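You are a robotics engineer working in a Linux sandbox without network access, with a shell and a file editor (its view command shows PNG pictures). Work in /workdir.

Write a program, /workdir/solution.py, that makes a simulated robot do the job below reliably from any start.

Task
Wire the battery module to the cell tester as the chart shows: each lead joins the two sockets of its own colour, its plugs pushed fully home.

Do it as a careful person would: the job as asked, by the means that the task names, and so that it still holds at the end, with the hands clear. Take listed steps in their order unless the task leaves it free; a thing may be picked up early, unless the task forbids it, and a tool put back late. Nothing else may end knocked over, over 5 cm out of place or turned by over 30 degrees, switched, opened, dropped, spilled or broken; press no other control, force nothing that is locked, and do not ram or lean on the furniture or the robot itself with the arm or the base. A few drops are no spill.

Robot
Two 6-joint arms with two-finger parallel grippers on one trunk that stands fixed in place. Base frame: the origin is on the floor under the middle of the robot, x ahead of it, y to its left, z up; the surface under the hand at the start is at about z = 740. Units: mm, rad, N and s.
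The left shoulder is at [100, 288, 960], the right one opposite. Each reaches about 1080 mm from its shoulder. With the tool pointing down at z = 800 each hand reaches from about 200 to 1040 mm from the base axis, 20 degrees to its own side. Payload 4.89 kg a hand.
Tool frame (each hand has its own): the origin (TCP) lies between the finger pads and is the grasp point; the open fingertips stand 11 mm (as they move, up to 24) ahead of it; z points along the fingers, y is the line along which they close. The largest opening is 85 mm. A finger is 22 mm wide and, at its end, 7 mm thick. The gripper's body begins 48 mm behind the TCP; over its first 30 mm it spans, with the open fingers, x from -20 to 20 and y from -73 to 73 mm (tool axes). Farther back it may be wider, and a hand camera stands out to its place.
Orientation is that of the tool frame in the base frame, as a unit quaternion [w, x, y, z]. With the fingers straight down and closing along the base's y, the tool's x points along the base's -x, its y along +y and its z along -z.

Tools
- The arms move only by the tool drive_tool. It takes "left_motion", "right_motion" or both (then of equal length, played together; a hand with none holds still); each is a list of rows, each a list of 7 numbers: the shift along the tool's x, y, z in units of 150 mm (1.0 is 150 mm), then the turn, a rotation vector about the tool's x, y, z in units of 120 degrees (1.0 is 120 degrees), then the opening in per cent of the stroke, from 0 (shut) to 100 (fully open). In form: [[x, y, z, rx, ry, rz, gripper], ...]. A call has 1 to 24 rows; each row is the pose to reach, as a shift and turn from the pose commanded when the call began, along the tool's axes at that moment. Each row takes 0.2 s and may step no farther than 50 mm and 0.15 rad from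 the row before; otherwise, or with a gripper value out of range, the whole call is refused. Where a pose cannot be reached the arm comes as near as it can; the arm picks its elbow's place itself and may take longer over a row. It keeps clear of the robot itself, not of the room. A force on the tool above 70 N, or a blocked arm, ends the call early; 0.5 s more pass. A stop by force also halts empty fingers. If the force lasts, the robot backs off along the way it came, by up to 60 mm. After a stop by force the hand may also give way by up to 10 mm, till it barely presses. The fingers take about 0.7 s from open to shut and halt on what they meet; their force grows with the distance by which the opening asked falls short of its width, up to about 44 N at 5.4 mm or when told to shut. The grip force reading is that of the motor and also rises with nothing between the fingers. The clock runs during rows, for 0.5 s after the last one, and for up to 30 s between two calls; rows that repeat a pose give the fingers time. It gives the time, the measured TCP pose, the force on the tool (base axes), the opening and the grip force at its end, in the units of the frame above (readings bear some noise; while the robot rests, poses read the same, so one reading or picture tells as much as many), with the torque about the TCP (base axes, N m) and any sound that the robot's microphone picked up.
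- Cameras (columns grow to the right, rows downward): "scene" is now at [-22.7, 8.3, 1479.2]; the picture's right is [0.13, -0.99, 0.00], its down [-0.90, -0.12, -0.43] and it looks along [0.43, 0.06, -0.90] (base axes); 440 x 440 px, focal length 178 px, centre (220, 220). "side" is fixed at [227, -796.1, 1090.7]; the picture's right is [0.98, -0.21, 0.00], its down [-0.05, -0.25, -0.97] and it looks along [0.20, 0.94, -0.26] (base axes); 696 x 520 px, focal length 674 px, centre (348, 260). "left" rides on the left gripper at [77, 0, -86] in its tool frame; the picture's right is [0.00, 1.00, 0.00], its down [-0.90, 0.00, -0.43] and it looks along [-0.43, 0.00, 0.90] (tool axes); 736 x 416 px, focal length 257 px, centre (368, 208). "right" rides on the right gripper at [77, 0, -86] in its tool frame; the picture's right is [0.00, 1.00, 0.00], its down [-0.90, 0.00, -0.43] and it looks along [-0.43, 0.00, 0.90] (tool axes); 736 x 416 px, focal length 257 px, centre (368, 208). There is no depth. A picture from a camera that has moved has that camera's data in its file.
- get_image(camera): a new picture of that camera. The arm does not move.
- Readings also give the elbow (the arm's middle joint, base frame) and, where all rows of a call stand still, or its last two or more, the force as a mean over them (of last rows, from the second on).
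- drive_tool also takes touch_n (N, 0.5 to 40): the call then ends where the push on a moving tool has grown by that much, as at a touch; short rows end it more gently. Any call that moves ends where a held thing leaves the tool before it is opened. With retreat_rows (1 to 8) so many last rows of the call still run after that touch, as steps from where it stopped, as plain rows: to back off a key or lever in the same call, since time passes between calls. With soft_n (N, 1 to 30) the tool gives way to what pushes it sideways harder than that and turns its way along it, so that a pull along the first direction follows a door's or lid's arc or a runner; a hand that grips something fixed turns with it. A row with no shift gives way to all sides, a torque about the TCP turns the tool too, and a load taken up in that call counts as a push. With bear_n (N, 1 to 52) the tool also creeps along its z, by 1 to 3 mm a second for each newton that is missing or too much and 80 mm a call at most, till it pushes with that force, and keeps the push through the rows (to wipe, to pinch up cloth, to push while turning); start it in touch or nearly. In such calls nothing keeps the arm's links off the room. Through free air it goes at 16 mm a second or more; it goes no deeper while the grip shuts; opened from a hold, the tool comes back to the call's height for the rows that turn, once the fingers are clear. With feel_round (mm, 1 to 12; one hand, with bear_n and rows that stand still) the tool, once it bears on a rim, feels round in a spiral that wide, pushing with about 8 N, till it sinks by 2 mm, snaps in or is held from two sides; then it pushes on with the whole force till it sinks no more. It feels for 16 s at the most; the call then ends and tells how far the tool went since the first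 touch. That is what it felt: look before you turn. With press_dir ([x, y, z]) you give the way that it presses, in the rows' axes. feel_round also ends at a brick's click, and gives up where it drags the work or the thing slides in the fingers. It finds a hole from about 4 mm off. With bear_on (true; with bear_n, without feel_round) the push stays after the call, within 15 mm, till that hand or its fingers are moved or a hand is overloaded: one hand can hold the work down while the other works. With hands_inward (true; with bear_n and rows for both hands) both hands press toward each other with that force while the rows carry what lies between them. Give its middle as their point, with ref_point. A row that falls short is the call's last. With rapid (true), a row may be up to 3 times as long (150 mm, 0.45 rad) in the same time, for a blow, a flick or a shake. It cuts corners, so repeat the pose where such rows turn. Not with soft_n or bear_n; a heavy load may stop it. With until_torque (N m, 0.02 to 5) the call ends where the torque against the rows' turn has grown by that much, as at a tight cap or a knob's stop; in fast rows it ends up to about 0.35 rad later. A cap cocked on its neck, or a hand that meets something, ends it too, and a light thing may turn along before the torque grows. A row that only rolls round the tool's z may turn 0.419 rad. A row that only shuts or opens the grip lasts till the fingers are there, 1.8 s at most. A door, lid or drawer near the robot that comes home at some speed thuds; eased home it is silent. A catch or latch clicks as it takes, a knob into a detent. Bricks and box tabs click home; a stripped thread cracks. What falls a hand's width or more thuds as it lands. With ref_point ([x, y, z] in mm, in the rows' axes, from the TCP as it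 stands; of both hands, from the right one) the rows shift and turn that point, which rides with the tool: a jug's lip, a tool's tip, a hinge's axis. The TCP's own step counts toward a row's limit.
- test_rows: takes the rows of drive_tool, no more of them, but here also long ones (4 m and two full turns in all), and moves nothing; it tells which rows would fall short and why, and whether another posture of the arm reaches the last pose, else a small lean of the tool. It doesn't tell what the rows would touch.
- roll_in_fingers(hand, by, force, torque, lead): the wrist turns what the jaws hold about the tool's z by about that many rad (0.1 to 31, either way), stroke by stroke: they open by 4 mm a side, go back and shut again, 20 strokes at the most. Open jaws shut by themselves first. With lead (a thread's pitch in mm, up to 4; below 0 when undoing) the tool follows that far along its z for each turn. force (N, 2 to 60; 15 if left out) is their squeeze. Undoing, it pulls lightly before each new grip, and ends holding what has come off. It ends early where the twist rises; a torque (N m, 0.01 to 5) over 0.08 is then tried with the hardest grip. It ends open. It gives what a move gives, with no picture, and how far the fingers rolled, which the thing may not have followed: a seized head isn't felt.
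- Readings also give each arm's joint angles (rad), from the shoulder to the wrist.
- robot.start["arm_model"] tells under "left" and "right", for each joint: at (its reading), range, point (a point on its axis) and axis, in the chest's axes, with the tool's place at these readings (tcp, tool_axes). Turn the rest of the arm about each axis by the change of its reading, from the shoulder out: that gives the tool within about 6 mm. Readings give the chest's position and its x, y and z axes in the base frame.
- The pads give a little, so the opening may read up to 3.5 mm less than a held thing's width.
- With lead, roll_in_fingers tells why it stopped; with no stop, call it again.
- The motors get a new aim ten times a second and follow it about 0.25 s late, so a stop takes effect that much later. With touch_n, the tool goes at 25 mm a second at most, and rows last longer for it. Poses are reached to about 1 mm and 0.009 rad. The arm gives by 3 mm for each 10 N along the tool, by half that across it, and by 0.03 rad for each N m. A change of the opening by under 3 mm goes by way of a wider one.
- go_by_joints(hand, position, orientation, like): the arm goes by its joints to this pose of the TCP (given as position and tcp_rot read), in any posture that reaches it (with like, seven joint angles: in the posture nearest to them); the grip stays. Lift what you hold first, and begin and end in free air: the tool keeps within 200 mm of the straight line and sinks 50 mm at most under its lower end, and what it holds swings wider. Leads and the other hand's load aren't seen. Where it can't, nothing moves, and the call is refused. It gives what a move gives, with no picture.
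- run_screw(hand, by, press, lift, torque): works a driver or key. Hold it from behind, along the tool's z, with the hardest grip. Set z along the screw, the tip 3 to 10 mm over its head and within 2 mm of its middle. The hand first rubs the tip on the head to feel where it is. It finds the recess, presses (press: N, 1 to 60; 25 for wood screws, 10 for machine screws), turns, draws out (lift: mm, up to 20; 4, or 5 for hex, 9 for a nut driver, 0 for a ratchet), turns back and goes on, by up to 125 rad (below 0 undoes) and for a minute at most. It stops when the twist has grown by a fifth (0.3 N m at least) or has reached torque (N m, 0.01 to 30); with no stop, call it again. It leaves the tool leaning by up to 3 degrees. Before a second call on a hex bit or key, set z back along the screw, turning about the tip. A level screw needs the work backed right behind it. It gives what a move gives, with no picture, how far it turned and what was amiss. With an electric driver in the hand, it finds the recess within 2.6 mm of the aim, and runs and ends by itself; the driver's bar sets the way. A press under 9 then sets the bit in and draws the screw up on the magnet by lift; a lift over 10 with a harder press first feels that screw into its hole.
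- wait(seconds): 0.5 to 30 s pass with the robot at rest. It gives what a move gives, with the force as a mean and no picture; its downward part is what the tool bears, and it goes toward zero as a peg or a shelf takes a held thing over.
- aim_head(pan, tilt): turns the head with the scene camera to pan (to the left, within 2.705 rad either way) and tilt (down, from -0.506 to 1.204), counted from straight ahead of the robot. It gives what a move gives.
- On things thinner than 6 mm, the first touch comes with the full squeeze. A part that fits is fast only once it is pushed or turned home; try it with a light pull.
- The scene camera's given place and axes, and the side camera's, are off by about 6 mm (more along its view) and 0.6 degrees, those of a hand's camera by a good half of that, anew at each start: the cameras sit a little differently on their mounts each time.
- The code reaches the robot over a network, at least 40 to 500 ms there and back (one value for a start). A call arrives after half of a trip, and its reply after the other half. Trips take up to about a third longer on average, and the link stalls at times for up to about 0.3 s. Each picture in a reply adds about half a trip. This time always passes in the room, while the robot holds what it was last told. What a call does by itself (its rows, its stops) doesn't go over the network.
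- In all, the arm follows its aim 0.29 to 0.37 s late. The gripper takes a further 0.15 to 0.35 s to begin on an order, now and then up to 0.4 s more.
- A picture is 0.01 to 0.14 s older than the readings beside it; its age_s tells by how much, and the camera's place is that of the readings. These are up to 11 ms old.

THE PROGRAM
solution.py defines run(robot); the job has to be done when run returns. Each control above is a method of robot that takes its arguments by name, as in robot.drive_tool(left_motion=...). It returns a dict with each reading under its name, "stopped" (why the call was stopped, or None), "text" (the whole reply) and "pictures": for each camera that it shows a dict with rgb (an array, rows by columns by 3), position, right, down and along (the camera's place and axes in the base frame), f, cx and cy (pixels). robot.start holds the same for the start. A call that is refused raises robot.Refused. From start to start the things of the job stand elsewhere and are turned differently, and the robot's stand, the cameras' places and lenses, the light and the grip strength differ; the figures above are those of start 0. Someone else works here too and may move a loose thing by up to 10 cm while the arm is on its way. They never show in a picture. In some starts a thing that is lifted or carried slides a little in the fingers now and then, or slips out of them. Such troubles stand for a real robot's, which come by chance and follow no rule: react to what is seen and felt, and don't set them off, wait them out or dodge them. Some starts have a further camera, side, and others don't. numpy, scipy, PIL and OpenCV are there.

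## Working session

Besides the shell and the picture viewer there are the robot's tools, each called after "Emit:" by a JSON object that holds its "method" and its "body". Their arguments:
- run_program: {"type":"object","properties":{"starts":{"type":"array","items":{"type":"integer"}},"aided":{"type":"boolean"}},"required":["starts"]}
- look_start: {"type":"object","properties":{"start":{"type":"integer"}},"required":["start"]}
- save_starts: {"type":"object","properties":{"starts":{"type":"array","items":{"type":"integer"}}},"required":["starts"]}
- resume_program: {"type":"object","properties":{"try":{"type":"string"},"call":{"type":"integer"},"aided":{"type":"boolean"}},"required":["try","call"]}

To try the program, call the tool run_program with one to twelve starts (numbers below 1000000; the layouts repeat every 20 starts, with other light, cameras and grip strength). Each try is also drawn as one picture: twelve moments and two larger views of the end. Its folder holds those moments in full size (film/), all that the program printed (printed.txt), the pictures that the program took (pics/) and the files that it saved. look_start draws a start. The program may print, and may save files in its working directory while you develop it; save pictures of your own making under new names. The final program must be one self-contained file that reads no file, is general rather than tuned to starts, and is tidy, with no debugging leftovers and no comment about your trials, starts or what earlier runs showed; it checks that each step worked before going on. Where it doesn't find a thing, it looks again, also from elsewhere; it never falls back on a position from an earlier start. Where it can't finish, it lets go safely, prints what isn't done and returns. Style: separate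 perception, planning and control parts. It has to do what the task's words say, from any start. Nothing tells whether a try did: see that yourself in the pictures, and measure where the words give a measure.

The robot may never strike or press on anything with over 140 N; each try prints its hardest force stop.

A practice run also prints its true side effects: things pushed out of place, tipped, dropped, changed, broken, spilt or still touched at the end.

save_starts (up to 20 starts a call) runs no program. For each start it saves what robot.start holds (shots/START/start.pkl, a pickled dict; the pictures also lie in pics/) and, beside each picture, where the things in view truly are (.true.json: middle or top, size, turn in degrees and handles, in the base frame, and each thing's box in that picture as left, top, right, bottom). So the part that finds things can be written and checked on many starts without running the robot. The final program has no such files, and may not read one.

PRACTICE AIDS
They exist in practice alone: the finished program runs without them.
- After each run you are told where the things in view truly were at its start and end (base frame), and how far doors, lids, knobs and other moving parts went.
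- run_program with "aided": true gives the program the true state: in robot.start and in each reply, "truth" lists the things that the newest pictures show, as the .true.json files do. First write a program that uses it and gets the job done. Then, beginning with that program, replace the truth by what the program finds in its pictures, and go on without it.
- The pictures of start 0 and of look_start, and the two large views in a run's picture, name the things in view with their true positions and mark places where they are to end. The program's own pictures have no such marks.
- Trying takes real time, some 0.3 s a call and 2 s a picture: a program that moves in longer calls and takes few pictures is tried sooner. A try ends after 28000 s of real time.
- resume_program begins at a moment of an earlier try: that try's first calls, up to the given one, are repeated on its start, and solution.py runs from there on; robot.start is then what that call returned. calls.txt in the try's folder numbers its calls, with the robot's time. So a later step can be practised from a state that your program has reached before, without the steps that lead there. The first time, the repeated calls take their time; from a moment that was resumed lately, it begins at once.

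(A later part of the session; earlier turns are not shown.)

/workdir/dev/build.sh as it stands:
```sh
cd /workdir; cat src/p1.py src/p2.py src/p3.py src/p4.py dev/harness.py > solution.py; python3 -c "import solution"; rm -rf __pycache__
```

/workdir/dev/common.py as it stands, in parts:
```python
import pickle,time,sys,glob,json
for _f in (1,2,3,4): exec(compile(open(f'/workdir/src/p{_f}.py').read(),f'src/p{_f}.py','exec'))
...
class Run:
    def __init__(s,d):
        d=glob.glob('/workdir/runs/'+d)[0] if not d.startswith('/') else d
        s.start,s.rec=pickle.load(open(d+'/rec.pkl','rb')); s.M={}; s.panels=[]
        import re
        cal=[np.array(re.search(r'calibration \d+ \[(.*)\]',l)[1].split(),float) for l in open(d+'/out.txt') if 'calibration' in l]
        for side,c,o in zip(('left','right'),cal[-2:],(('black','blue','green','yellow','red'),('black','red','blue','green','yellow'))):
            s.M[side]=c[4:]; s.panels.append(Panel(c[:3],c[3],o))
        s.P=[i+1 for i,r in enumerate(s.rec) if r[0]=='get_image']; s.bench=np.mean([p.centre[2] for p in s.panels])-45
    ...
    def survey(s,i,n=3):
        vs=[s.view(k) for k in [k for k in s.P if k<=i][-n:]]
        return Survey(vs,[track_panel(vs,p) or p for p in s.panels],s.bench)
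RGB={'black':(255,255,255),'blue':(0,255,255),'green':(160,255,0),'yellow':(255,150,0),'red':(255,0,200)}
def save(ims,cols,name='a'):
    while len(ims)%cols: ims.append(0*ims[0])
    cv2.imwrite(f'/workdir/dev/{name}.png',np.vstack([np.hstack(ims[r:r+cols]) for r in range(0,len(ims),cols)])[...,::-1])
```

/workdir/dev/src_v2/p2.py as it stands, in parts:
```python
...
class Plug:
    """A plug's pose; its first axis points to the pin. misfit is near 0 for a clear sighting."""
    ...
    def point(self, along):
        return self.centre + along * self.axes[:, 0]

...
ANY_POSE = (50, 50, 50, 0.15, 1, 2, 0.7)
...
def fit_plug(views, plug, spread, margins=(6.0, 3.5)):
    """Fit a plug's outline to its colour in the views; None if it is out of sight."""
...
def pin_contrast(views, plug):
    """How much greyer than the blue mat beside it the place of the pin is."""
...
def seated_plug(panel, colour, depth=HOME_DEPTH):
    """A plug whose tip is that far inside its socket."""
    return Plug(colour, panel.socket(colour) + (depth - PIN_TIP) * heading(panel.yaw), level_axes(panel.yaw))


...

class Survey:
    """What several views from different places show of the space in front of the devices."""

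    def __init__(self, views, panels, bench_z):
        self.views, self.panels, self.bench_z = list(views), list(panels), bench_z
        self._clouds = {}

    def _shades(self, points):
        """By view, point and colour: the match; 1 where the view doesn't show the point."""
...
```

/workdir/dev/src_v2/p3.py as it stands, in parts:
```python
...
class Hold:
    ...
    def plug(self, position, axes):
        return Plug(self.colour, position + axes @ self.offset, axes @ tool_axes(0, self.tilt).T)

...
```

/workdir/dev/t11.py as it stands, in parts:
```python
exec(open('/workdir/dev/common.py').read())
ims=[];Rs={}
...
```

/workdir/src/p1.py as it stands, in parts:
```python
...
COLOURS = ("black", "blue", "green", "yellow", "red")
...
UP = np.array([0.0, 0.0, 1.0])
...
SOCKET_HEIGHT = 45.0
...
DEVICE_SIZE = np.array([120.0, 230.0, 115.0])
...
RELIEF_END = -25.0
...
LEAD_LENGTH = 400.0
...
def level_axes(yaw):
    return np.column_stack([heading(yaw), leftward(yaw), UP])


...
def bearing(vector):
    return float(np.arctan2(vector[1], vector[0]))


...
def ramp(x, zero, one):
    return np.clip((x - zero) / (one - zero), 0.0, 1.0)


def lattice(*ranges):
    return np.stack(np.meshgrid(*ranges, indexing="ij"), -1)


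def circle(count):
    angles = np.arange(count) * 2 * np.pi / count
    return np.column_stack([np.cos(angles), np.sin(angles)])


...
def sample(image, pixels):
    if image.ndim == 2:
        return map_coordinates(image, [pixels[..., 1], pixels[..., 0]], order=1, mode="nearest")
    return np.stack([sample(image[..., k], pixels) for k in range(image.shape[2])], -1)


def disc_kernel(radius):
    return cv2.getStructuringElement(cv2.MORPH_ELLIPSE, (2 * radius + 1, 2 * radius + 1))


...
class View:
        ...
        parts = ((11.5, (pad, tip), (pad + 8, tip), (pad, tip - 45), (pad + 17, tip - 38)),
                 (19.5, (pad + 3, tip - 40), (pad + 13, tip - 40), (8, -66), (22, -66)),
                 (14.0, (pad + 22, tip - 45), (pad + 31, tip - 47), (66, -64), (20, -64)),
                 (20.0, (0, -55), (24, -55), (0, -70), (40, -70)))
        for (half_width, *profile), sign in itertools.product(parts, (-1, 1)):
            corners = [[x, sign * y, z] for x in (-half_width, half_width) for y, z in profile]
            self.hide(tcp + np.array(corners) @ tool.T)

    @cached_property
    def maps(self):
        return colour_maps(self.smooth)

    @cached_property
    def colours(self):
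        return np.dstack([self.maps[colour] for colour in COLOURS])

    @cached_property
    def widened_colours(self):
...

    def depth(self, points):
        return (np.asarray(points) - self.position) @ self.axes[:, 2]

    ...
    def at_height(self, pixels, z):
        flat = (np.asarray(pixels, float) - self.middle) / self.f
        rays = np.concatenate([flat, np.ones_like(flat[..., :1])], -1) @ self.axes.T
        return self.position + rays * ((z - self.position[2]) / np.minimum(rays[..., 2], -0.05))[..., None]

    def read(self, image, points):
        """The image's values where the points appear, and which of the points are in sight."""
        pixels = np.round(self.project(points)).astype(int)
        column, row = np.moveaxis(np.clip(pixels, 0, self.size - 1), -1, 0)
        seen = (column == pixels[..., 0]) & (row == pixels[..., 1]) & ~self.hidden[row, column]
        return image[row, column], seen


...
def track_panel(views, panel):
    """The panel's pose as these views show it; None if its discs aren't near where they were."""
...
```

View /workdir/dev/a.png

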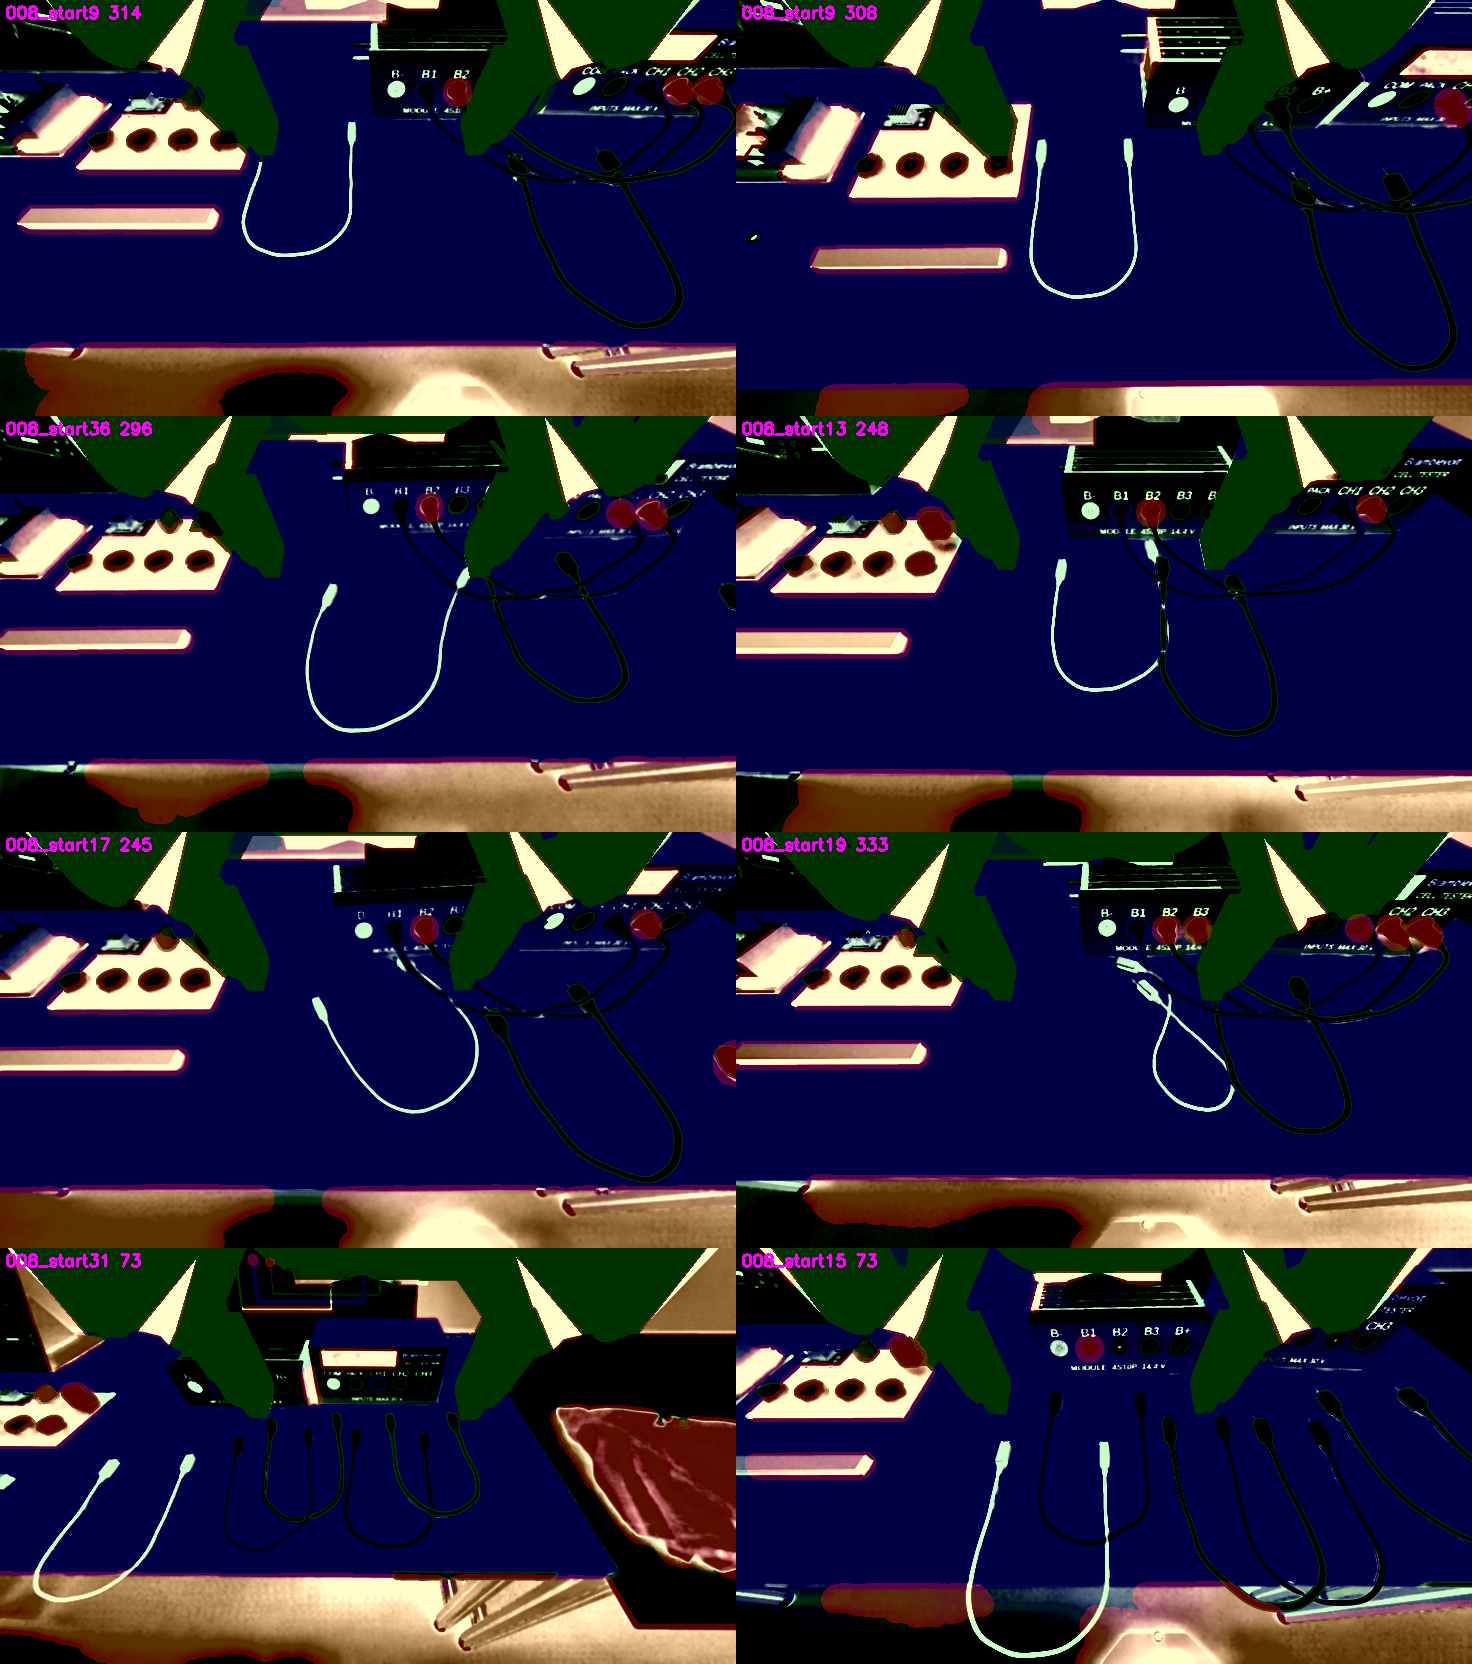

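```bash
cd /workdir && python3 - <<'E'
s=open('src/p1.py').read()
old=s[s.index("    @cached_property\n    def bulk(self):"):s.index("    def depth(self, points):")]
new='''    def inset(self, mask):
        """How far inside the mask each pixel is, in mm on the bench."""
        return cv2.distanceTransform(mask.astype(np.uint8), cv2.DIST_L2, 5) * self.scale

    def bulk(self, name):
        """Where a map shows things that are too large for a plug."""
        core = np.uint8(self.inset((self.maps[name] > 0.4) & ~self.hidden) > 6)
        _, labels, boxes, middles = cv2.connectedComponentsWithStats(core)
        small = boxes[:, 2:4].max(1) * sample(self.scale, np.nan_to_num(middles)) < 58
        return self.inset(small[labels] | (core == 0)) < 11

    @cached_property
    def clutter(self):
        """Where trays, tools and other dark things show."""
        return self.bulk("dull")

'''
s=s.replace(old,new)
open('src/p1.py','w').write(s)

s=open('src/p2.py').read()
old=s[s.index("class Survey:"):]
new='''def front_edge(views, middle):
    """The x of the bench's near edge, where the mat ends."""
    grid = middle + lattice(np.arange(-400.0, -100, 2), np.arange(-260.0, 261, 10), [-SOCKET_HEIGHT])[:, :, 0]
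    mat, seen = map(np.array, zip(*(view.read(view.maps["mat"] * (1 - view.maps["white"]), grid) for view in views)))
    excess = ((mat - 0.5) * seen).sum((0, 2))
    return float(grid[np.cumsum(excess).argmin(), 0, 0])


def chain_lengths(points, start):
    """The way from start to each point, going from point to point and shunning gaps."""
    tree = cKDTree(np.vstack([start, points]))
    links = tree.sparse_distance_matrix(tree, 40.0, output_type="coo_matrix").tocsr()
    links.data += 0.02 * np.maximum(links.data - 6, 0) ** 2 + 1e-6
    return dijkstra(links, indices=0)[1:]


class Survey:
    """What several views from different places show of the space in front of the devices."""

    def __init__(self, views, panels, bench_z, edge):
        self.views, self.panels, self.bench_z, self.edge = list(views), list(panels), bench_z, edge
        self._clouds = {}

    def _shades(self, points):
        """By view, point and colour: the match; 1 where the view doesn't show the point."""
        shades, seen = map(np.array, zip(*(view.read(view.colours, points) for view in self.views)))
        return np.where(seen[..., None], shades, 1.0), seen

    def occupied(self, points, colours=COLOURS):
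        """Where all views but one show one of the colours, and the last some lead's colour."""
        shades, _ = self._shades(points)
        own = np.sort(shades[..., [COLOURS.index(colour) for colour in colours]], 0)[1].max(-1, initial=0)
        return np.minimum(own, shades.max(-1).min(0)) > 0.5

    def cluttered(self, points):
        """Where every view shows some large dark thing."""
        clutter, seen = map(np.array, zip(*(view.read(view.clutter, points) for view in self.views)))
        return (clutter | ~seen).all(0)

    def on_mat(self, points):
        """Which points are over bare mat."""
        points = points * (1 - UP) + self.bench_z * UP
        bare = np.max([np.multiply(*view.read(view.maps["mat"], points)) for view in self.views], 0) > 0.5
        return bare & (points[..., 0] > self.edge)

    def cloud(self, colour):
        """Points of a lead in space, and its half thickness at each."""
        if colour not in self._clouds:
            views = self.views[:3]
            bulks = [view.clutter if colour == "black" else view.bulk(colour) for view in views]
            points, radii = map(np.concatenate, zip(*(self._triangulate(view, colour, bulk)
                                                      for view, bulk in zip(views, bulks))))
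            _, kept = np.unique(np.round(points / 2.5), axis=0, return_index=True)
            bulky = sum(np.multiply(*view.read(bulk, points[kept])) for view, bulk in zip(views, bulks))
            self._clouds[colour] = points[kept[bulky < 2]], radii[kept[bulky < 2]]
        return self._clouds[colour]

    def _triangulate(self, view, colour, bulk):
        own = ((view.maps[colour] > 0.4) & ~view.hidden & ~bulk).astype(np.uint8)
        bridged = cv2.morphologyEx(own, cv2.MORPH_CLOSE, disc_kernel(3)) & (view.colours.max(2) > 0.3)
        inset = cv2.distanceTransform(own | bridged, cv2.DIST_L2, 5)
        rows, columns = np.nonzero(own & (inset >= cv2.dilate(inset, disc_kernel(1)) - 0.5) & (view.scale < 2.2))
        pixels = np.column_stack([columns, rows])
        heights = self.bench_z + np.arange(-9.0, 66.0, 1.5)[:, None]
        shades, seen = self._shades(view.at_height(pixels, heights))
        shades = np.maximum(shades[..., COLOURS.index(colour)], 0.3 * shades.max(-1))
        score = np.where(seen, shades, 0.5).prod(0) * (seen.sum(0) > 1)
        score = cv2.GaussianBlur(score, (1, 5), 0) if len(pixels) else score
        weights = score ** 2 * (score > 0.6 * score.max(0)) * (abs(heights - heights[score.argmax(0), 0]) < 24)
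        z = (weights * heights).sum(0) / (weights.sum(0) + 1e-9)
        points = view.at_height(pixels, z)
        good = (score.max(0) > 0.25) & (z > self.bench_z - 4) & self._in_work_area(points)
        good &= (points[:, 0] > self.edge + 6) | (colour != "black")
        return points[good], ((inset - 0.5)[rows, columns] * view.depth(points) / view.f)[good]

    def _in_work_area(self, points):
        """In front of the devices or beside them, but neither on nor between them."""
        ahead, aside, _ = np.moveaxis([(points - p.centre) @ level_axes(p.yaw) for p in self.panels], -1, 0)
        return (((ahead < -7) | (abs(aside) > DEVICE_SIZE[1] / 2 + 25)).all(0)
                & ((ahead > -420) & (ahead < 110) & (abs(aside) < 450)).any(0))

    def loose_plugs(self, colour):
        """The plugs of a colour that are in no socket, the clearest first."""
        points = self.cloud(colour)[0]
        seated = [seated_plug(panel, colour) for panel in self.panels]
        fits = [self._plug_at(colour, lump, points[np.linalg.norm(points - lump, axis=1) < 30])
                for lump in self._lumps(colour)[:5]]
        likely = []
        for fit in sorted((fit for fit in fits if fit is not None and fit.misfit < 0.4), key=lambda fit: fit.misfit):
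            if all(np.linalg.norm(fit.centre - other.centre) > 13 for other in seated + likely):
                likely.append(fit)
        return [plug for plug in likely if self._is_lead_end(plug, seated + likely)]

    def _is_lead_end(self, plug, others):
        """Tell a plug from other things of its colour by the bench round it and the cable that leaves it."""
        ring = plug.centre + 26 * np.pad(circle(24), ((0, 0), (0, 1)))
        bare = [np.multiply(*view.read(np.maximum(view.maps["mat"], view.maps["white"]), ring)) for view in self.views]
        cable, along = self.trace(plug)
        if np.max(bare, 0).mean() < 0.55 or np.sum(along < 150) < 20:
            return False
        if plug.misfit < 0.15:
            return True
        far = cable[along > 0.7 * LEAD_LENGTH]
        joined = any((np.linalg.norm(far - other.point(RELIEF_END), axis=1) < 25).any() for other in others)
        return joined and plug.centre[0] > self.edge + 12

    def _lumps(self, colour):
        """Places where a lead is thicker than its cable, the most pluglike first."""
        points, radii = self.cloud(colour)
        thick = radii > 3.6
        for panel in self.panels:
            thick &= np.linalg.norm(points - seated_plug(panel, colour).centre, axis=1) > 24
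        lumps = []
        while thick.any():
            centre = points[thick][radii[thick].argmax()]
            for _ in range(2):
                members = thick & (np.linalg.norm(points - centre, axis=1) < 20)
                centre = points[members].mean(0)
            thick &= ~members
            distances = np.linalg.norm(points - centre, axis=1)
            around = (distances > 28) & (distances < 90)
            cable, clutter = np.sum(around & (radii < 3)), np.sum(around & (radii > 4.5))
            if members.sum() >= 3:
                lumps.append((2 * min(members.sum(), 25) + min(cable, 30) - 0.3 * clutter, centre))
        return [centre for _, centre in sorted(lumps, key=lambda lump: -lump[0])]

    def _plug_at(self, colour, centre, points):
        axis = np.linalg.svd(points - points.mean(0), full_matrices=False)[2][0]
        fits = []
        for pin in (axis, -axis):
            axes = Rotation.from_euler("ZY", [bearing(pin), -np.arcsin(pin[2])]).as_matrix()
            fit = fit_plug(self.views, Plug(colour, centre + 2 * pin, axes), ANY_POSE)
            if fit is not None and fit.centre[2] > self.bench_z:
                fits.append(replace(fit, misfit=fit.misfit + 0.08 * ramp(pin_contrast(self.views, fit), 0.14, 0.04)))
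        return min(fits, key=lambda fit: fit.misfit + 0.06 * self._runs_on(fit), default=None)

    def _runs_on(self, plug):
        """Whether the lead goes on beyond a plug's pin rather than behind the plug."""
        points = self.cloud(plug.colour)[0]
        ahead, behind = (np.sum(np.linalg.norm(points - plug.point(along), axis=1) < 22) for along in (55, -55))
        return ahead > behind

    def trace(self, plug):
        """Points of a plug's cable and how far along it each one lies, the nearest first."""
        points = self.cloud(plug.colour)[0]
        along = chain_lengths(points, plug.point(RELIEF_END)) - RELIEF_END
        kept = (along < 1.5 * LEAD_LENGTH) & (np.linalg.norm(points - plug.centre, axis=1) > 24)
        order = np.argsort(along[kept])
        return points[kept][order], along[kept][order]

    def far_end(self, plug):
        """A guess at a lead's other plug, where the cable is last seen; None if too little shows."""
        points, along = self.trace(plug)
        if not len(along) or along[-1] < 0.55 * LEAD_LENGTH:
            return None
        last = along > min(along[-1], 1.1 * LEAD_LENGTH) - 45
        slope, end = np.polyfit(along[last] - min(along[-1], 1.1 * LEAD_LENGTH), points[last], 1)
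        return Plug(plug.colour, end, level_axes(bearing(slope)), misfit=1.0)

    def any_end(self, colour):
        """A guess at one plug of a lead, at an end of its longest visible piece; None if there is none."""
        points = self.cloud(colour)[0]
        points = points[self.on_mat(points + [0, 12, 0]) & self.on_mat(points - [0, 12, 0])]
        seeds = [Plug(colour, point, np.eye(3)) for point in points[::max(len(points) // 12, 1)]]
        seed = max(seeds, key=lambda seed: np.sum(self.trace(seed)[1] < LEAD_LENGTH), default=None)
        return None if seed is None else self.far_end(seed)

    def lies_over(self, upper, lower):
        """Whether one lead's cable lies on another's somewhere."""
        (a, a_radii), (b, b_radii) = self.cloud(upper), self.cloud(lower)
        a, b = (p[(p[:, 2] < self.bench_z + 14) & (r < 3.6)] for p, r in ((a, a_radii), (b, b_radii)))
        if not len(a) or not len(b):
            return False
        a_gaps, b_gaps = cKDTree(b[:, :2]).query(a[:, :2])[0], cKDTree(a[:, :2]).query(b[:, :2])[0]
        if a_gaps.min() > 4:
            return False
        print("  cross", upper, lower, a_gaps.min(), (a_gaps < 14).sum(), np.median(a[a_gaps < 14, 2]) - np.median(b[b_gaps < 14, 2]))  # dev
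        return np.median(a[a_gaps < 14, 2]) > np.median(b[b_gaps < 14, 2]) + 1.0
'''
s=s.replace(old,new)
open('src/p2.py','w').write(s)
s=open('dev/common.py').read()
s=s.replace("return Survey(vs,[track_panel(vs,p) or p for p in s.panels],s.bench)","""if not hasattr(s,'edge'):
            c=int(re.search(r'\\[(\\d+)\\] \\(\\w+ \\w+ \\w+ \\w+ \\w+\\)',s.log)[1]); s.setup=c
            s.edge=front_edge([s.view(k) for k in [k for k in s.P if k<=c][-6:]],np.mean([p.centre for p in s.panels],0))
        return Survey(vs,[track_panel(vs,p) or p for p in s.panels],s.bench,s.edge)""").replace("        import re\n","        s.log=open(d+'/out.txt').read()\n").replace("import pickle,","import re,pickle,")
open('dev/common.py','w').write(s)
E
cat > dev/t12.py <<'E'
exec(open('/workdir/dev/common.py').read())
import builtins
ims=[]
for d in sorted(glob.glob('/workdir/runs/00[78]*'),key=lambda d:int(d.split('start')[-1])):
    R=Run(d); R.survey(100); c=R.setup; P=[k for k in R.P if k<=c]
    out=[]
    print=lambda *a: out.append(f"{a[1]}/{a[2]} n{a[4]} {a[5]:+.1f}")
    for i in (P[-4],P[-1]):
        S=R.survey(i)
        for a,b in itertools.combinations(COLOURS,2): S.lies_over(a,b)
        out.append('|')
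    print=builtins.print
    print(d[-8:],'edge',round(R.edge),'face',round(max(p.centre[0] for p in R.panels)),*out,flush=True)
E
time python3 dev/t12.py
```

```text
7_start1 edge 297 face 603 black/blue n146 -1.5 green/red n103 +2.9 | black/blue n66 -2.1 black/green n42 +0.5 green/yellow n90 -0.2 green/red n115 +1.3 yellow/red n3 +1.1 |
7_start2 edge 348 face 657 black/green n20 +4.2 blue/red n95 +3.3 green/yellow n74 +2.5 | black/green n37 -2.1 blue/red n93 +2.4 green/yellow n156 +3.0 |
7_start4 edge 248 face 558 black/green n30 +1.0 | black/blue n390 +0.6 black/green n54 +3.6 black/red n10 -6.9 |
7_start5 edge 248 face 559 black/blue n259 -1.7 black/green n6 -1.6 green/red n75 -2.5 | black/blue n369 -0.8 black/green n43 +2.2 black/yellow n7 +3.1 green/yellow n201 -7.1 green/red n106 -0.9 |
7_start6 edge 247 face 558 black/green n6 +6.2 blue/red n95 -3.9 green/yellow n75 -2.2 | black/green n28 +0.8 black/yellow n5 +0.0 blue/red n69 -3.2 green/yellow n107 -1.4 |
7_start7 edge 297 face 601 black/green n43 +3.4 blue/red n85 -2.6 green/yellow n88 +0.7 green/red n96 +1.6 yellow/red n2 +1.1 | black/green n49 +1.4 black/red n3 +2.2 blue/red n80 -1.3 green/yellow n61 +1.8 green/red n64 +1.4 yellow/red n2 -0.3 |
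8_start8 edge 248 face 558 black/blue n6 +0.5 black/green n19 +3.1 black/yellow n73 -2.1 blue/red n457 +2.2 | black/blue n15 +0.7 black/green n64 +2.7 black/yellow n14 -0.9 black/red n18 +2.8 blue/red n659 +1.5 green/yellow n11 -9.6 |
8_start9 edge 246 face 548 black/green n22 +3.2 black/red n1 -3.2 green/red n75 -3.0 | black/green n39 +2.1 green/red n105 -2.9 |
_start10 edge 247 face 558 black/green n20 +4.5 blue/red n89 +2.3 | black/green n41 +2.9 black/yellow n5 -1.5 blue/red n72 +3.4 green/yellow n65 -9.5 |
_start12 edge 298 face 608 black/blue n210 +2.3 black/green n9 +1.3 blue/red n171 +1.5 green/yellow n184 +2.8 green/red n154 +2.5 yellow/red n2 +3.0 | black/blue n98 +0.0 black/green n33 +1.4 black/yellow n8 -1.9 blue/red n117 +2.8 green/yellow n202 +2.8 green/red n237 +1.4 yellow/red n1 +2.2 |
_start13 edge 534 face 658 blue/red n87 -2.2 | black/green n34 +2.1 blue/red n66 -1.9 |
_start15 edge 247 face 541 black/blue n129 +3.1 green/red n72 -2.8 | black/blue n55 +2.6 black/green n27 -1.7 black/yellow n2 -2.5 green/red n81 -2.9 |
_start17 edge 247 face 558 black/green n69 +1.6 black/red n8 +1.8 green/red n57 -2.0 | black/blue n112 +2.5 black/green n13 +0.9 green/yellow n43 -3.0 green/red n56 -2.0 yellow/red n2 +0.5 |
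_start18 edge 247 face 558 black/green n32 +0.6 black/red n19 -1.8 green/yellow n161 -2.8 green/red n271 -1.3 yellow/red n7 -0.2 | black/green n58 +3.6 black/yellow n8 -4.3 green/yellow n188 -2.2 green/red n136 +2.0 yellow/red n5 +1.8 |
_start19 edge 247 face 539 black/blue n344 +3.1 green/yellow n83 -3.1 | black/blue n267 +0.9 black/green n24 +1.9 black/yellow n1 +2.4 green/yellow n110 -0.8 |
_start31 edge 436 face 658 blue/red n89 +1.5 green/yellow n55 -3.1 | black/green n18 +0.7 blue/red n103 +2.0 green/yellow n80 +0.4 green/red n200 +1.5 |
_start34 edge 247 face 558 black/green n136 +0.8 black/yellow n58 +5.2 black/red n2 +3.4 | black/green n46 +2.8 black/yellow n51 +2.2 |
_start36 edge 348 face 654 black/green n92 +2.6 black/red n37 +5.6 green/red n82 +3.0 | black/blue n77 +3.1 black/green n15 -2.6 green/yellow n160 -3.8 green/red n160 +1.7 yellow/red n10 +1.2 |
real	1m12.767s
user	1m10.590s
sys	0m2.295s
```

```bash
cd /workdir && python3 - <<'E'
s=open('src/p2.py').read()
old=s[s.index("def front_edge"):s.index("def chain_lengths")]
new='''def front_edge(views, middle):
    """The x of the bench's near edge, where the blue of the mat ends."""
    grid = middle + lattice(np.arange(-400.0, -180, 2), np.arange(-260.0, 261, 10), [-SOCKET_HEIGHT])[:, :, 0]
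    steps = 0.0
    for view in views:
        shades, seen = view.read(view.smooth + 10, grid)
        blueness = np.log(shades[..., 2] / shades[..., 0])
        steps = steps + np.sum((blueness[6:] - blueness[:-6]) * (seen[6:] & seen[:-6]), 1)
    return float(grid[np.convolve(steps, np.ones(5), "same").argmax() + 3, 0, 0])


'''
s=s.replace(old,new)
open('src/p2.py','w').write(s)
E
cat > dev/t13.py <<'E'
exec(open('/workdir/dev/common.py').read())
ims=[]
for r in sys.argv[1:]:
    r,*i=r.split(':'); R=Run(r); R.survey(200); S=R.survey(int(i[0]) if i else R.setup); print(r,R.setup,R.edge)
    im=np.zeros((480,736,3),np.uint8); m=np.mean([p.centre for p in S.panels],0)
    P=lambda p:(int(368-(p[1]-m[1])*.8),int(60-(p[0]-m[0])*1.1))
    for c in COLOURS:
        for p,rad in zip(*S.cloud(c)): cv2.circle(im,P(p),int(rad>3.6),RGB[c],-1)
        for pl in S.loose_plugs(c): cv2.arrowedLine(im,P(pl.point(-14)),P(pl.point(33)),(255,0,0),1); cv2.putText(im,f'{pl.misfit:.2f}',P(pl.centre+[0,-10,0]),0,.4,RGB[c],1)
    cv2.line(im,P([S.edge,900]),P([S.edge,-900]),(90,90,90)); cv2.putText(im,r,(5,18),0,.55,(255,0,255),2); ims.append(im)
save(ims,2)
E
python3 dev/t13.py 008_start19 008_start13 008_start12 008_start31 007_start4 007_start5
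```

```text
008_start19 73 247.03009999999995
008_start13 82 349.83265000000006
008_start12 73 299.937
008_start31 121 348.0504000000001
007_start4 73 248.05309999999997
007_start5 73 247.86990000000003
```

View /workdir/dev/a.png

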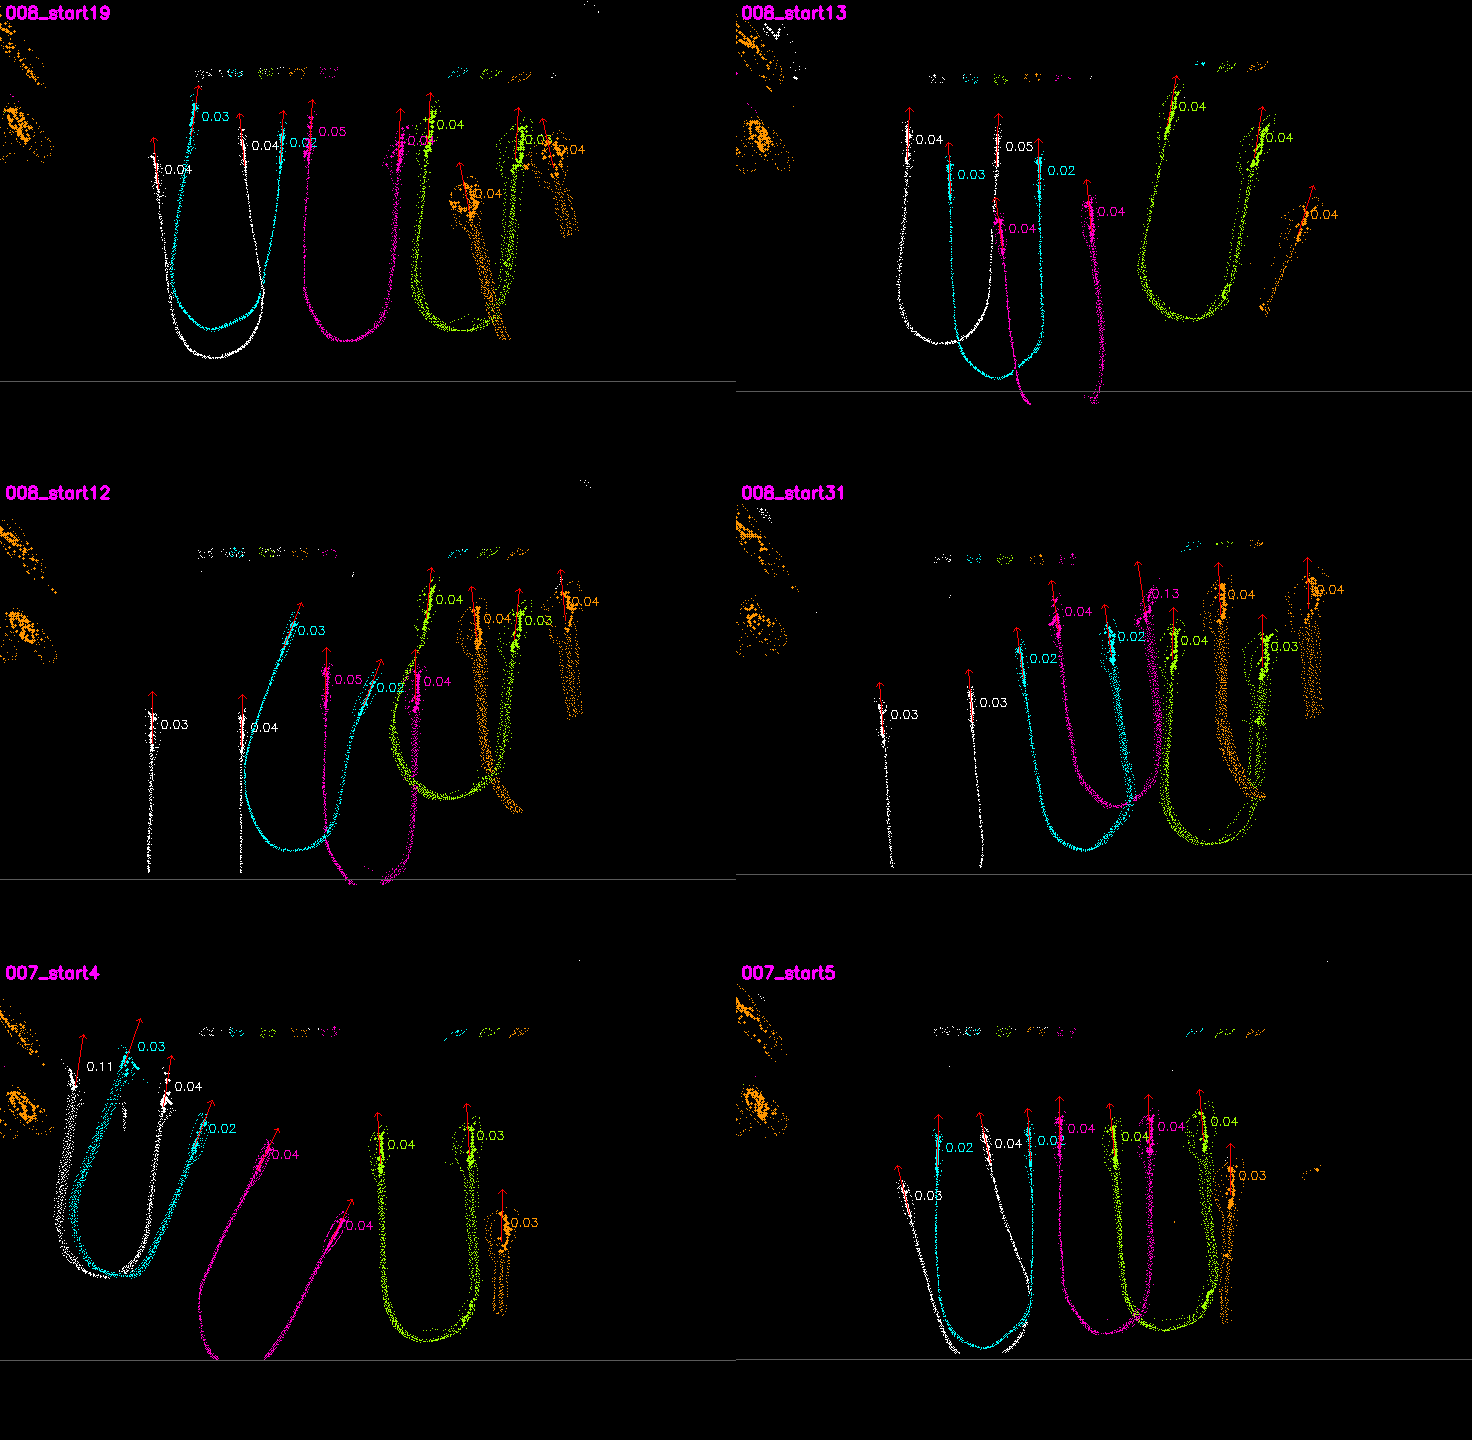

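```bash
cd /workdir && cat > dev/t14.py <<'E'
import re,glob,sys,numpy as np
np.set_printoptions(suppress=True,linewidth=200,precision=2)
rows=[]
for d in sorted(glob.glob('/workdir/runs/'+sys.argv[1]+'*')):
    L=[l for l in open(d+'/out.txt') if re.search(r'\] (ends|pull|Trying|calib)',l)]
    face=max(float(re.search(r'\[ *(\d+\.\d*)',l[8:])[1]) for l in L if 'calib' in l)
    for k,l in enumerate(L[:-1]):
        m=re.search(r'pull \((.*?)\) (\S+) \((.*)\)',l)
        if m and 'ends' in L[k+1]:
            c=np.array(m[1].split(),float)[:2]; p=np.array(m[3].split(),float); spot,goal,turn=p[:2],p[5:7],p[7]
            after=np.array([x.split() for x in re.findall(r'\((.*?)\)',L[k+1])],float)
            if not len(after): continue
            R=np.array([[np.cos(turn),-np.sin(turn)],[np.sin(turn),np.cos(turn)]]); car=R@(c-spot)
            rigid=goal+car; t=car+c-goal; trail=goal+np.linalg.norm(car)*t/np.linalg.norm(t)
            a=after[np.linalg.norm(after[:,:2]-trail,axis=1).argmin()]
            rows.append((np.linalg.norm(car),np.linalg.norm(goal-spot),np.linalg.norm(a[:2]-rigid),np.linalg.norm(a[:2]-trail),a[0]-(face-310),goal[0]-(face-310)))
            if len(sys.argv)>2 or min(rows[-1][2:4])>12 or rows[-1][4]<60: print(d[-8:],l.split()[0],L[k+1].split()[2],np.round(rows[-1]),'turn',turn,'yaw',a[3],'move',goal-spot)
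rows=np.array(rows); print(len(rows),np.percentile(rows,[10,50,90],axis=0).round())
E
python3 dev/t14.py '00[78]'; head -8 runs/008_start31/out.txt | cut -c1-150; head -5 runs/008_start13/out.txt | cut -c1-150; grep -c get_image runs/008_start31/calls.txt
```

```text
7_start2 [323] yellow [ 41. 120.   2.   8.  55.  16.] turn 0.0 yaw -0.1 move [-116.   -31.1]
7_start6 [451] red [ 58. 135.   3.   8.  55.  -4.] turn 0.0 yaw -0.07 move [-130.   -34.9]
7_start7 [452] red [ 46. 120.   1.  10.  43.  -3.] turn 0.0 yaw -0.14 move [-116.    -31.06]
_start12 [152] green [130. 120.  79.  47. 150.  24.] turn 0.0 yaw 0.57 move [-104.   -59.7]
_start12 [300] yellow [39. 90. 13. 24. 16. -6.] turn 0.0 yaw 1.2 move [-90.   0.]
_start13 [311] black [184. 120.  28.  23. 148. -33.] turn 0.0 yaw -0.2 move [-116.   31.]
_start13 [525] red [41. 75.  3. 22. 58. 15.] turn 0.0 yaw 0.14 move [-19.  -72.5]
_start15 [357] yellow [ 40. 105.  15.  27.  47.  15.] turn 0.0 yaw 0.97 move [-101.    27.4]
_start17 [363] black [136. 120.  62.  44. 158.  20.] turn 0.0 yaw -0.14 move [-120.    0.]
_start17 [564] red [ 44. 120.  13.  23.  48.   7.] turn 0.0 yaw 0.65 move [-116.   31.]
_start19 [151] blue [ 37. 165.  20.  23.  66.  30.] turn 0.0 yaw -0.69 move [-165.    0.]
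_start31 [198] green [142.  90.  35.  16. 130. -12.] turn 0.0 yaw 0.23 move [-78. -45.]
_start31 [288] yellow [134. 120.  57.  41. 158.  30.] turn 0.0 yaw 0.35 move [-116.  -31.]
_start31 [314] yellow [ 39. 136.   5.  20.  28. -10.] turn 0.0 yaw 0.8 move [-131.   35.]
71 [[ 39.  90.   1.   3.  58.  -6.]
 [ 65. 120.   4.  12. 107.  30.]
 [112. 136.  22.  23. 150.  69.]]
[50] calibration 31 [645.9876  28.1602 784.3789   0.0039   1.5337   0.7056  -4.1404   0.0014   0.0042   0.0048] 0.072
[100] calibration 30 [ 658.1132 -218.4718  784.7089    0.0006   -1.4025    3.8422    2.5851    0.0033   -0.0024   -0.0071] 0.109
[121]   device moved 1 (-.01 2.2 .00) .00
[121] (blue green yellow black red) (black blue green yellow red)
[130] ends blue (540 8.7 745 .18 .02 .02) (561 -101 745 .18 -.01 .02)
[136] pick blue (561 -102) .18 .02 free (1.2 .32 -2.3) .02 .02 True
[139]   grip 12.1 (.98 -.16 -.31)
[143]   panel (-.02 -2.3) -.00
[35] calibration 31 [645.7605 188.5358 784.436    0.0018   3.2342  -4.407    1.3506  -0.0034  -0.0001   0.0002] 0.067
[61] calibration 31 [657.9048 -68.483  784.8254  -0.0007  -0.9185   1.9113  -2.5518   0.0001   0.0013   0.    ] 0.093
[82] (blue green black yellow red) (black blue green yellow red)
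[91] ends blue (547 142 745 .02 .02 .02) (544 253 745 .03 .04 .03)
[95] pick blue (547 142) .02 .02 free (-.63 -.13 .44) .03 .02 True
136
```

```bash
cd /workdir && python3 - <<'E'
import pickle,numpy as np
st,rec=pickle.load(open('runs/008_start12/rec.pkl','rb'))
for i in (339,340,341):
    n,k,o=rec[i-1]; print(i,n,{a:(np.round(b[-1],3),len(b)) if 'motion' in a else b for a,b in k.items()}); print('   ',o['text'][:900].replace('\n',' | '))
print([(j['at'],j['range']) for j in st['arm_model']['right']['joints']] if 'joints' in st['arm_model']['right'] else st['arm_model']['right'])
E
```

```text
339 drive_tool {'right_motion': (array([0., 0., 0., 0., 0., 0., 0.]), 2)}
    time_s: 504.2 | left_position: [379.9, 540.2, 1040.9] | left_tcp_rot: [0.001, 0.001, 1.0, 0.0] | left_force: [-0.7, -0.2, 0.2] | left_mean force: [0.05, -0.15, -0.07] | left_ft_torque: [-0.05, -0.03, 0.01] | left_finger_gap: 85.3 | left_finger_force: 0.1 | left_joint angles: [-0.764, -0.419, 0.0, 2.157, 1.74, 1.569, -0.766] | left_elbow: [-60.7, 297.8, 1349.1] | right_position: [321.3, -307.9, 764.3] | right_tcp_rot: [0.001, 0.35, 0.937, 0.0] | right_force: [-0.9, 0.1, -0.4] | right_mean force: [-0.33, 0.19, 0.06] | right_ft_torque: [0.02, 0.04, 0.0] | right_finger_gap: 2.7 | right_finger_force: 40.7 | right_joint angles: [-0.086, 0.099, 0.0, 2.761, 2.862, 1.573, 0.632] | right_elbow: [102.2, -416.3, 1381.2] | right joints allow a turn about the tool's z of: [2.443, -3.665] | chest position: [0.1, -0.0, 960.0] | chest axes: [[1.0, 0.0, 0.0], [0.0, 1.0, 0.0], [0.0, 0.0, 1.0]] | head pan, tilt: [-0.007, 0.925]
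340 drive_tool {'right_motion': (array([-0.   ,  0.   , -0.093,  0.   ,  0.   ,  0.   ,  0.   ]), 3), 'touch_n': 4.0}
    time_s: 505.6 | left_position: [379.9, 540.2, 1040.9] | left_tcp_rot: [0.001, 0.001, 1.0, 0.0] | left_force: [0.1, 0.8, -0.9] | left_ft_torque: [0.0, 0.03, -0.02] | left_finger_gap: 85.3 | left_finger_force: 0.0 | left_joint angles: [-0.764, -0.419, 0.0, 2.157, 1.74, 1.569, -0.766] | left_elbow: [-60.7, 297.8, 1349.1] | right_position: [320.9, -307.9, 778.2] | right_tcp_rot: [0.001, 0.35, 0.937, 0.0] | right_force: [1.0, 0.9, -0.3] | right_ft_torque: [-0.02, 0.0, -0.02] | right_finger_gap: 2.7 | right_finger_force: 40.7 | right_joint angles: [-0.084, 0.014, 0.0, 2.751, 2.766, 1.571, 0.632] | right_elbow: [65.6, -411.7, 1383.5] | right joints allow a turn about the tool's z of: [2.443, -3.665] | chest position: [0.1, -0.0, 960.0] | chest axes: [[1.0, 0.0, 0.0], [0.0, 1.0, 0.0], [0.0, 0.0, 1.0]] | head pan, tilt: [-0.007, 0.925]
341 drive_tool {'right_motion': (array([-0.263, -0.303,  0.   ,  0.   ,  0.001, -0.   ,  0.   ]), 13), 'touch_n': 4.0}
    time_s: 508.5 | left_position: [379.9, 540.2, 1040.9] | left_tcp_rot: [0.001, 0.001, 1.0, 0.0] | left_force: [0.5, -0.3, 0.4] | left_ft_torque: [-0.01, -0.03, -0.06] | left_finger_gap: 85.3 | left_finger_force: 0.0 | left_joint angles: [-0.764, -0.419, 0.0, 2.157, 1.74, 1.569, -0.766] | left_elbow: [-60.7, 297.8, 1349.1] | right_position: [321.3, -351.2, 778.7] | right_tcp_rot: [0.001, 0.35, 0.937, 0.0] | right_force: [0.2, 0.0, -1.2] | right_ft_torque: [-0.05, 0.01, -0.03] | right_finger_gap: 2.7 | right_finger_force: 40.7 | right_joint angles: [-0.26, -0.024, 0.0, 2.787, 2.765, 1.571, 0.456] | right_elbow: [54.3, -408.9, 1385.1] | right hand out of reach, approached as far as the arm can: row 11 (row 11: the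 arm would meet the robot's body; short by 7.0 mm and 0.0 rad) | right joints allow a turn about the tool's z of: [2.443, -3.491] | chest position: [0.1, -0.0, 960.0] | chest axes: [[1.0, 0.0, 0.0], [0.0, 1.0, 0.0], [0.0,
{'at': [0.01012, 0.02374, 0.0, 1.69995, 1.72351, 1.5708, 0.01012], 'range': [[-2.96706, 2.96706], [-1.65806, 1.95477], [0.0, 0.0], [0.03491, 2.86234], [-1.15192, 4.76475], [-2.96706, 2.96706], [-3.05433, 3.05433]], 'point': [[60.0, -420.0, 0.0], [58.6, -282.0, 0.0], [58.6, -282.0, 0.0], [70.0, -412.9, 424.9], [457.4, -409.0, 365.2], [456.1, -282.0, 365.2], [556.1, -280.9, 265.2]], 'axis': [[0.0, 0.0, 1.0], [-0.0102, 0.9999, 0.0], [0.0, 0.0, 0.0], [-0.0102, 0.9999, 0.0], [0.0102, -0.9999, 0.0], [-0.9999, -0.0102, 0.0], [0.0, 0.0, -1.0]], 'slides': [False, False, False, False, False, False, False], 'tcp': [556.1, -280.9, 123.2], 'tool_axes': [[-1.0, 0.0, 0.0], [0.0, 1.0, 0.0], [0.0, 0.0, -1.0]]}
```

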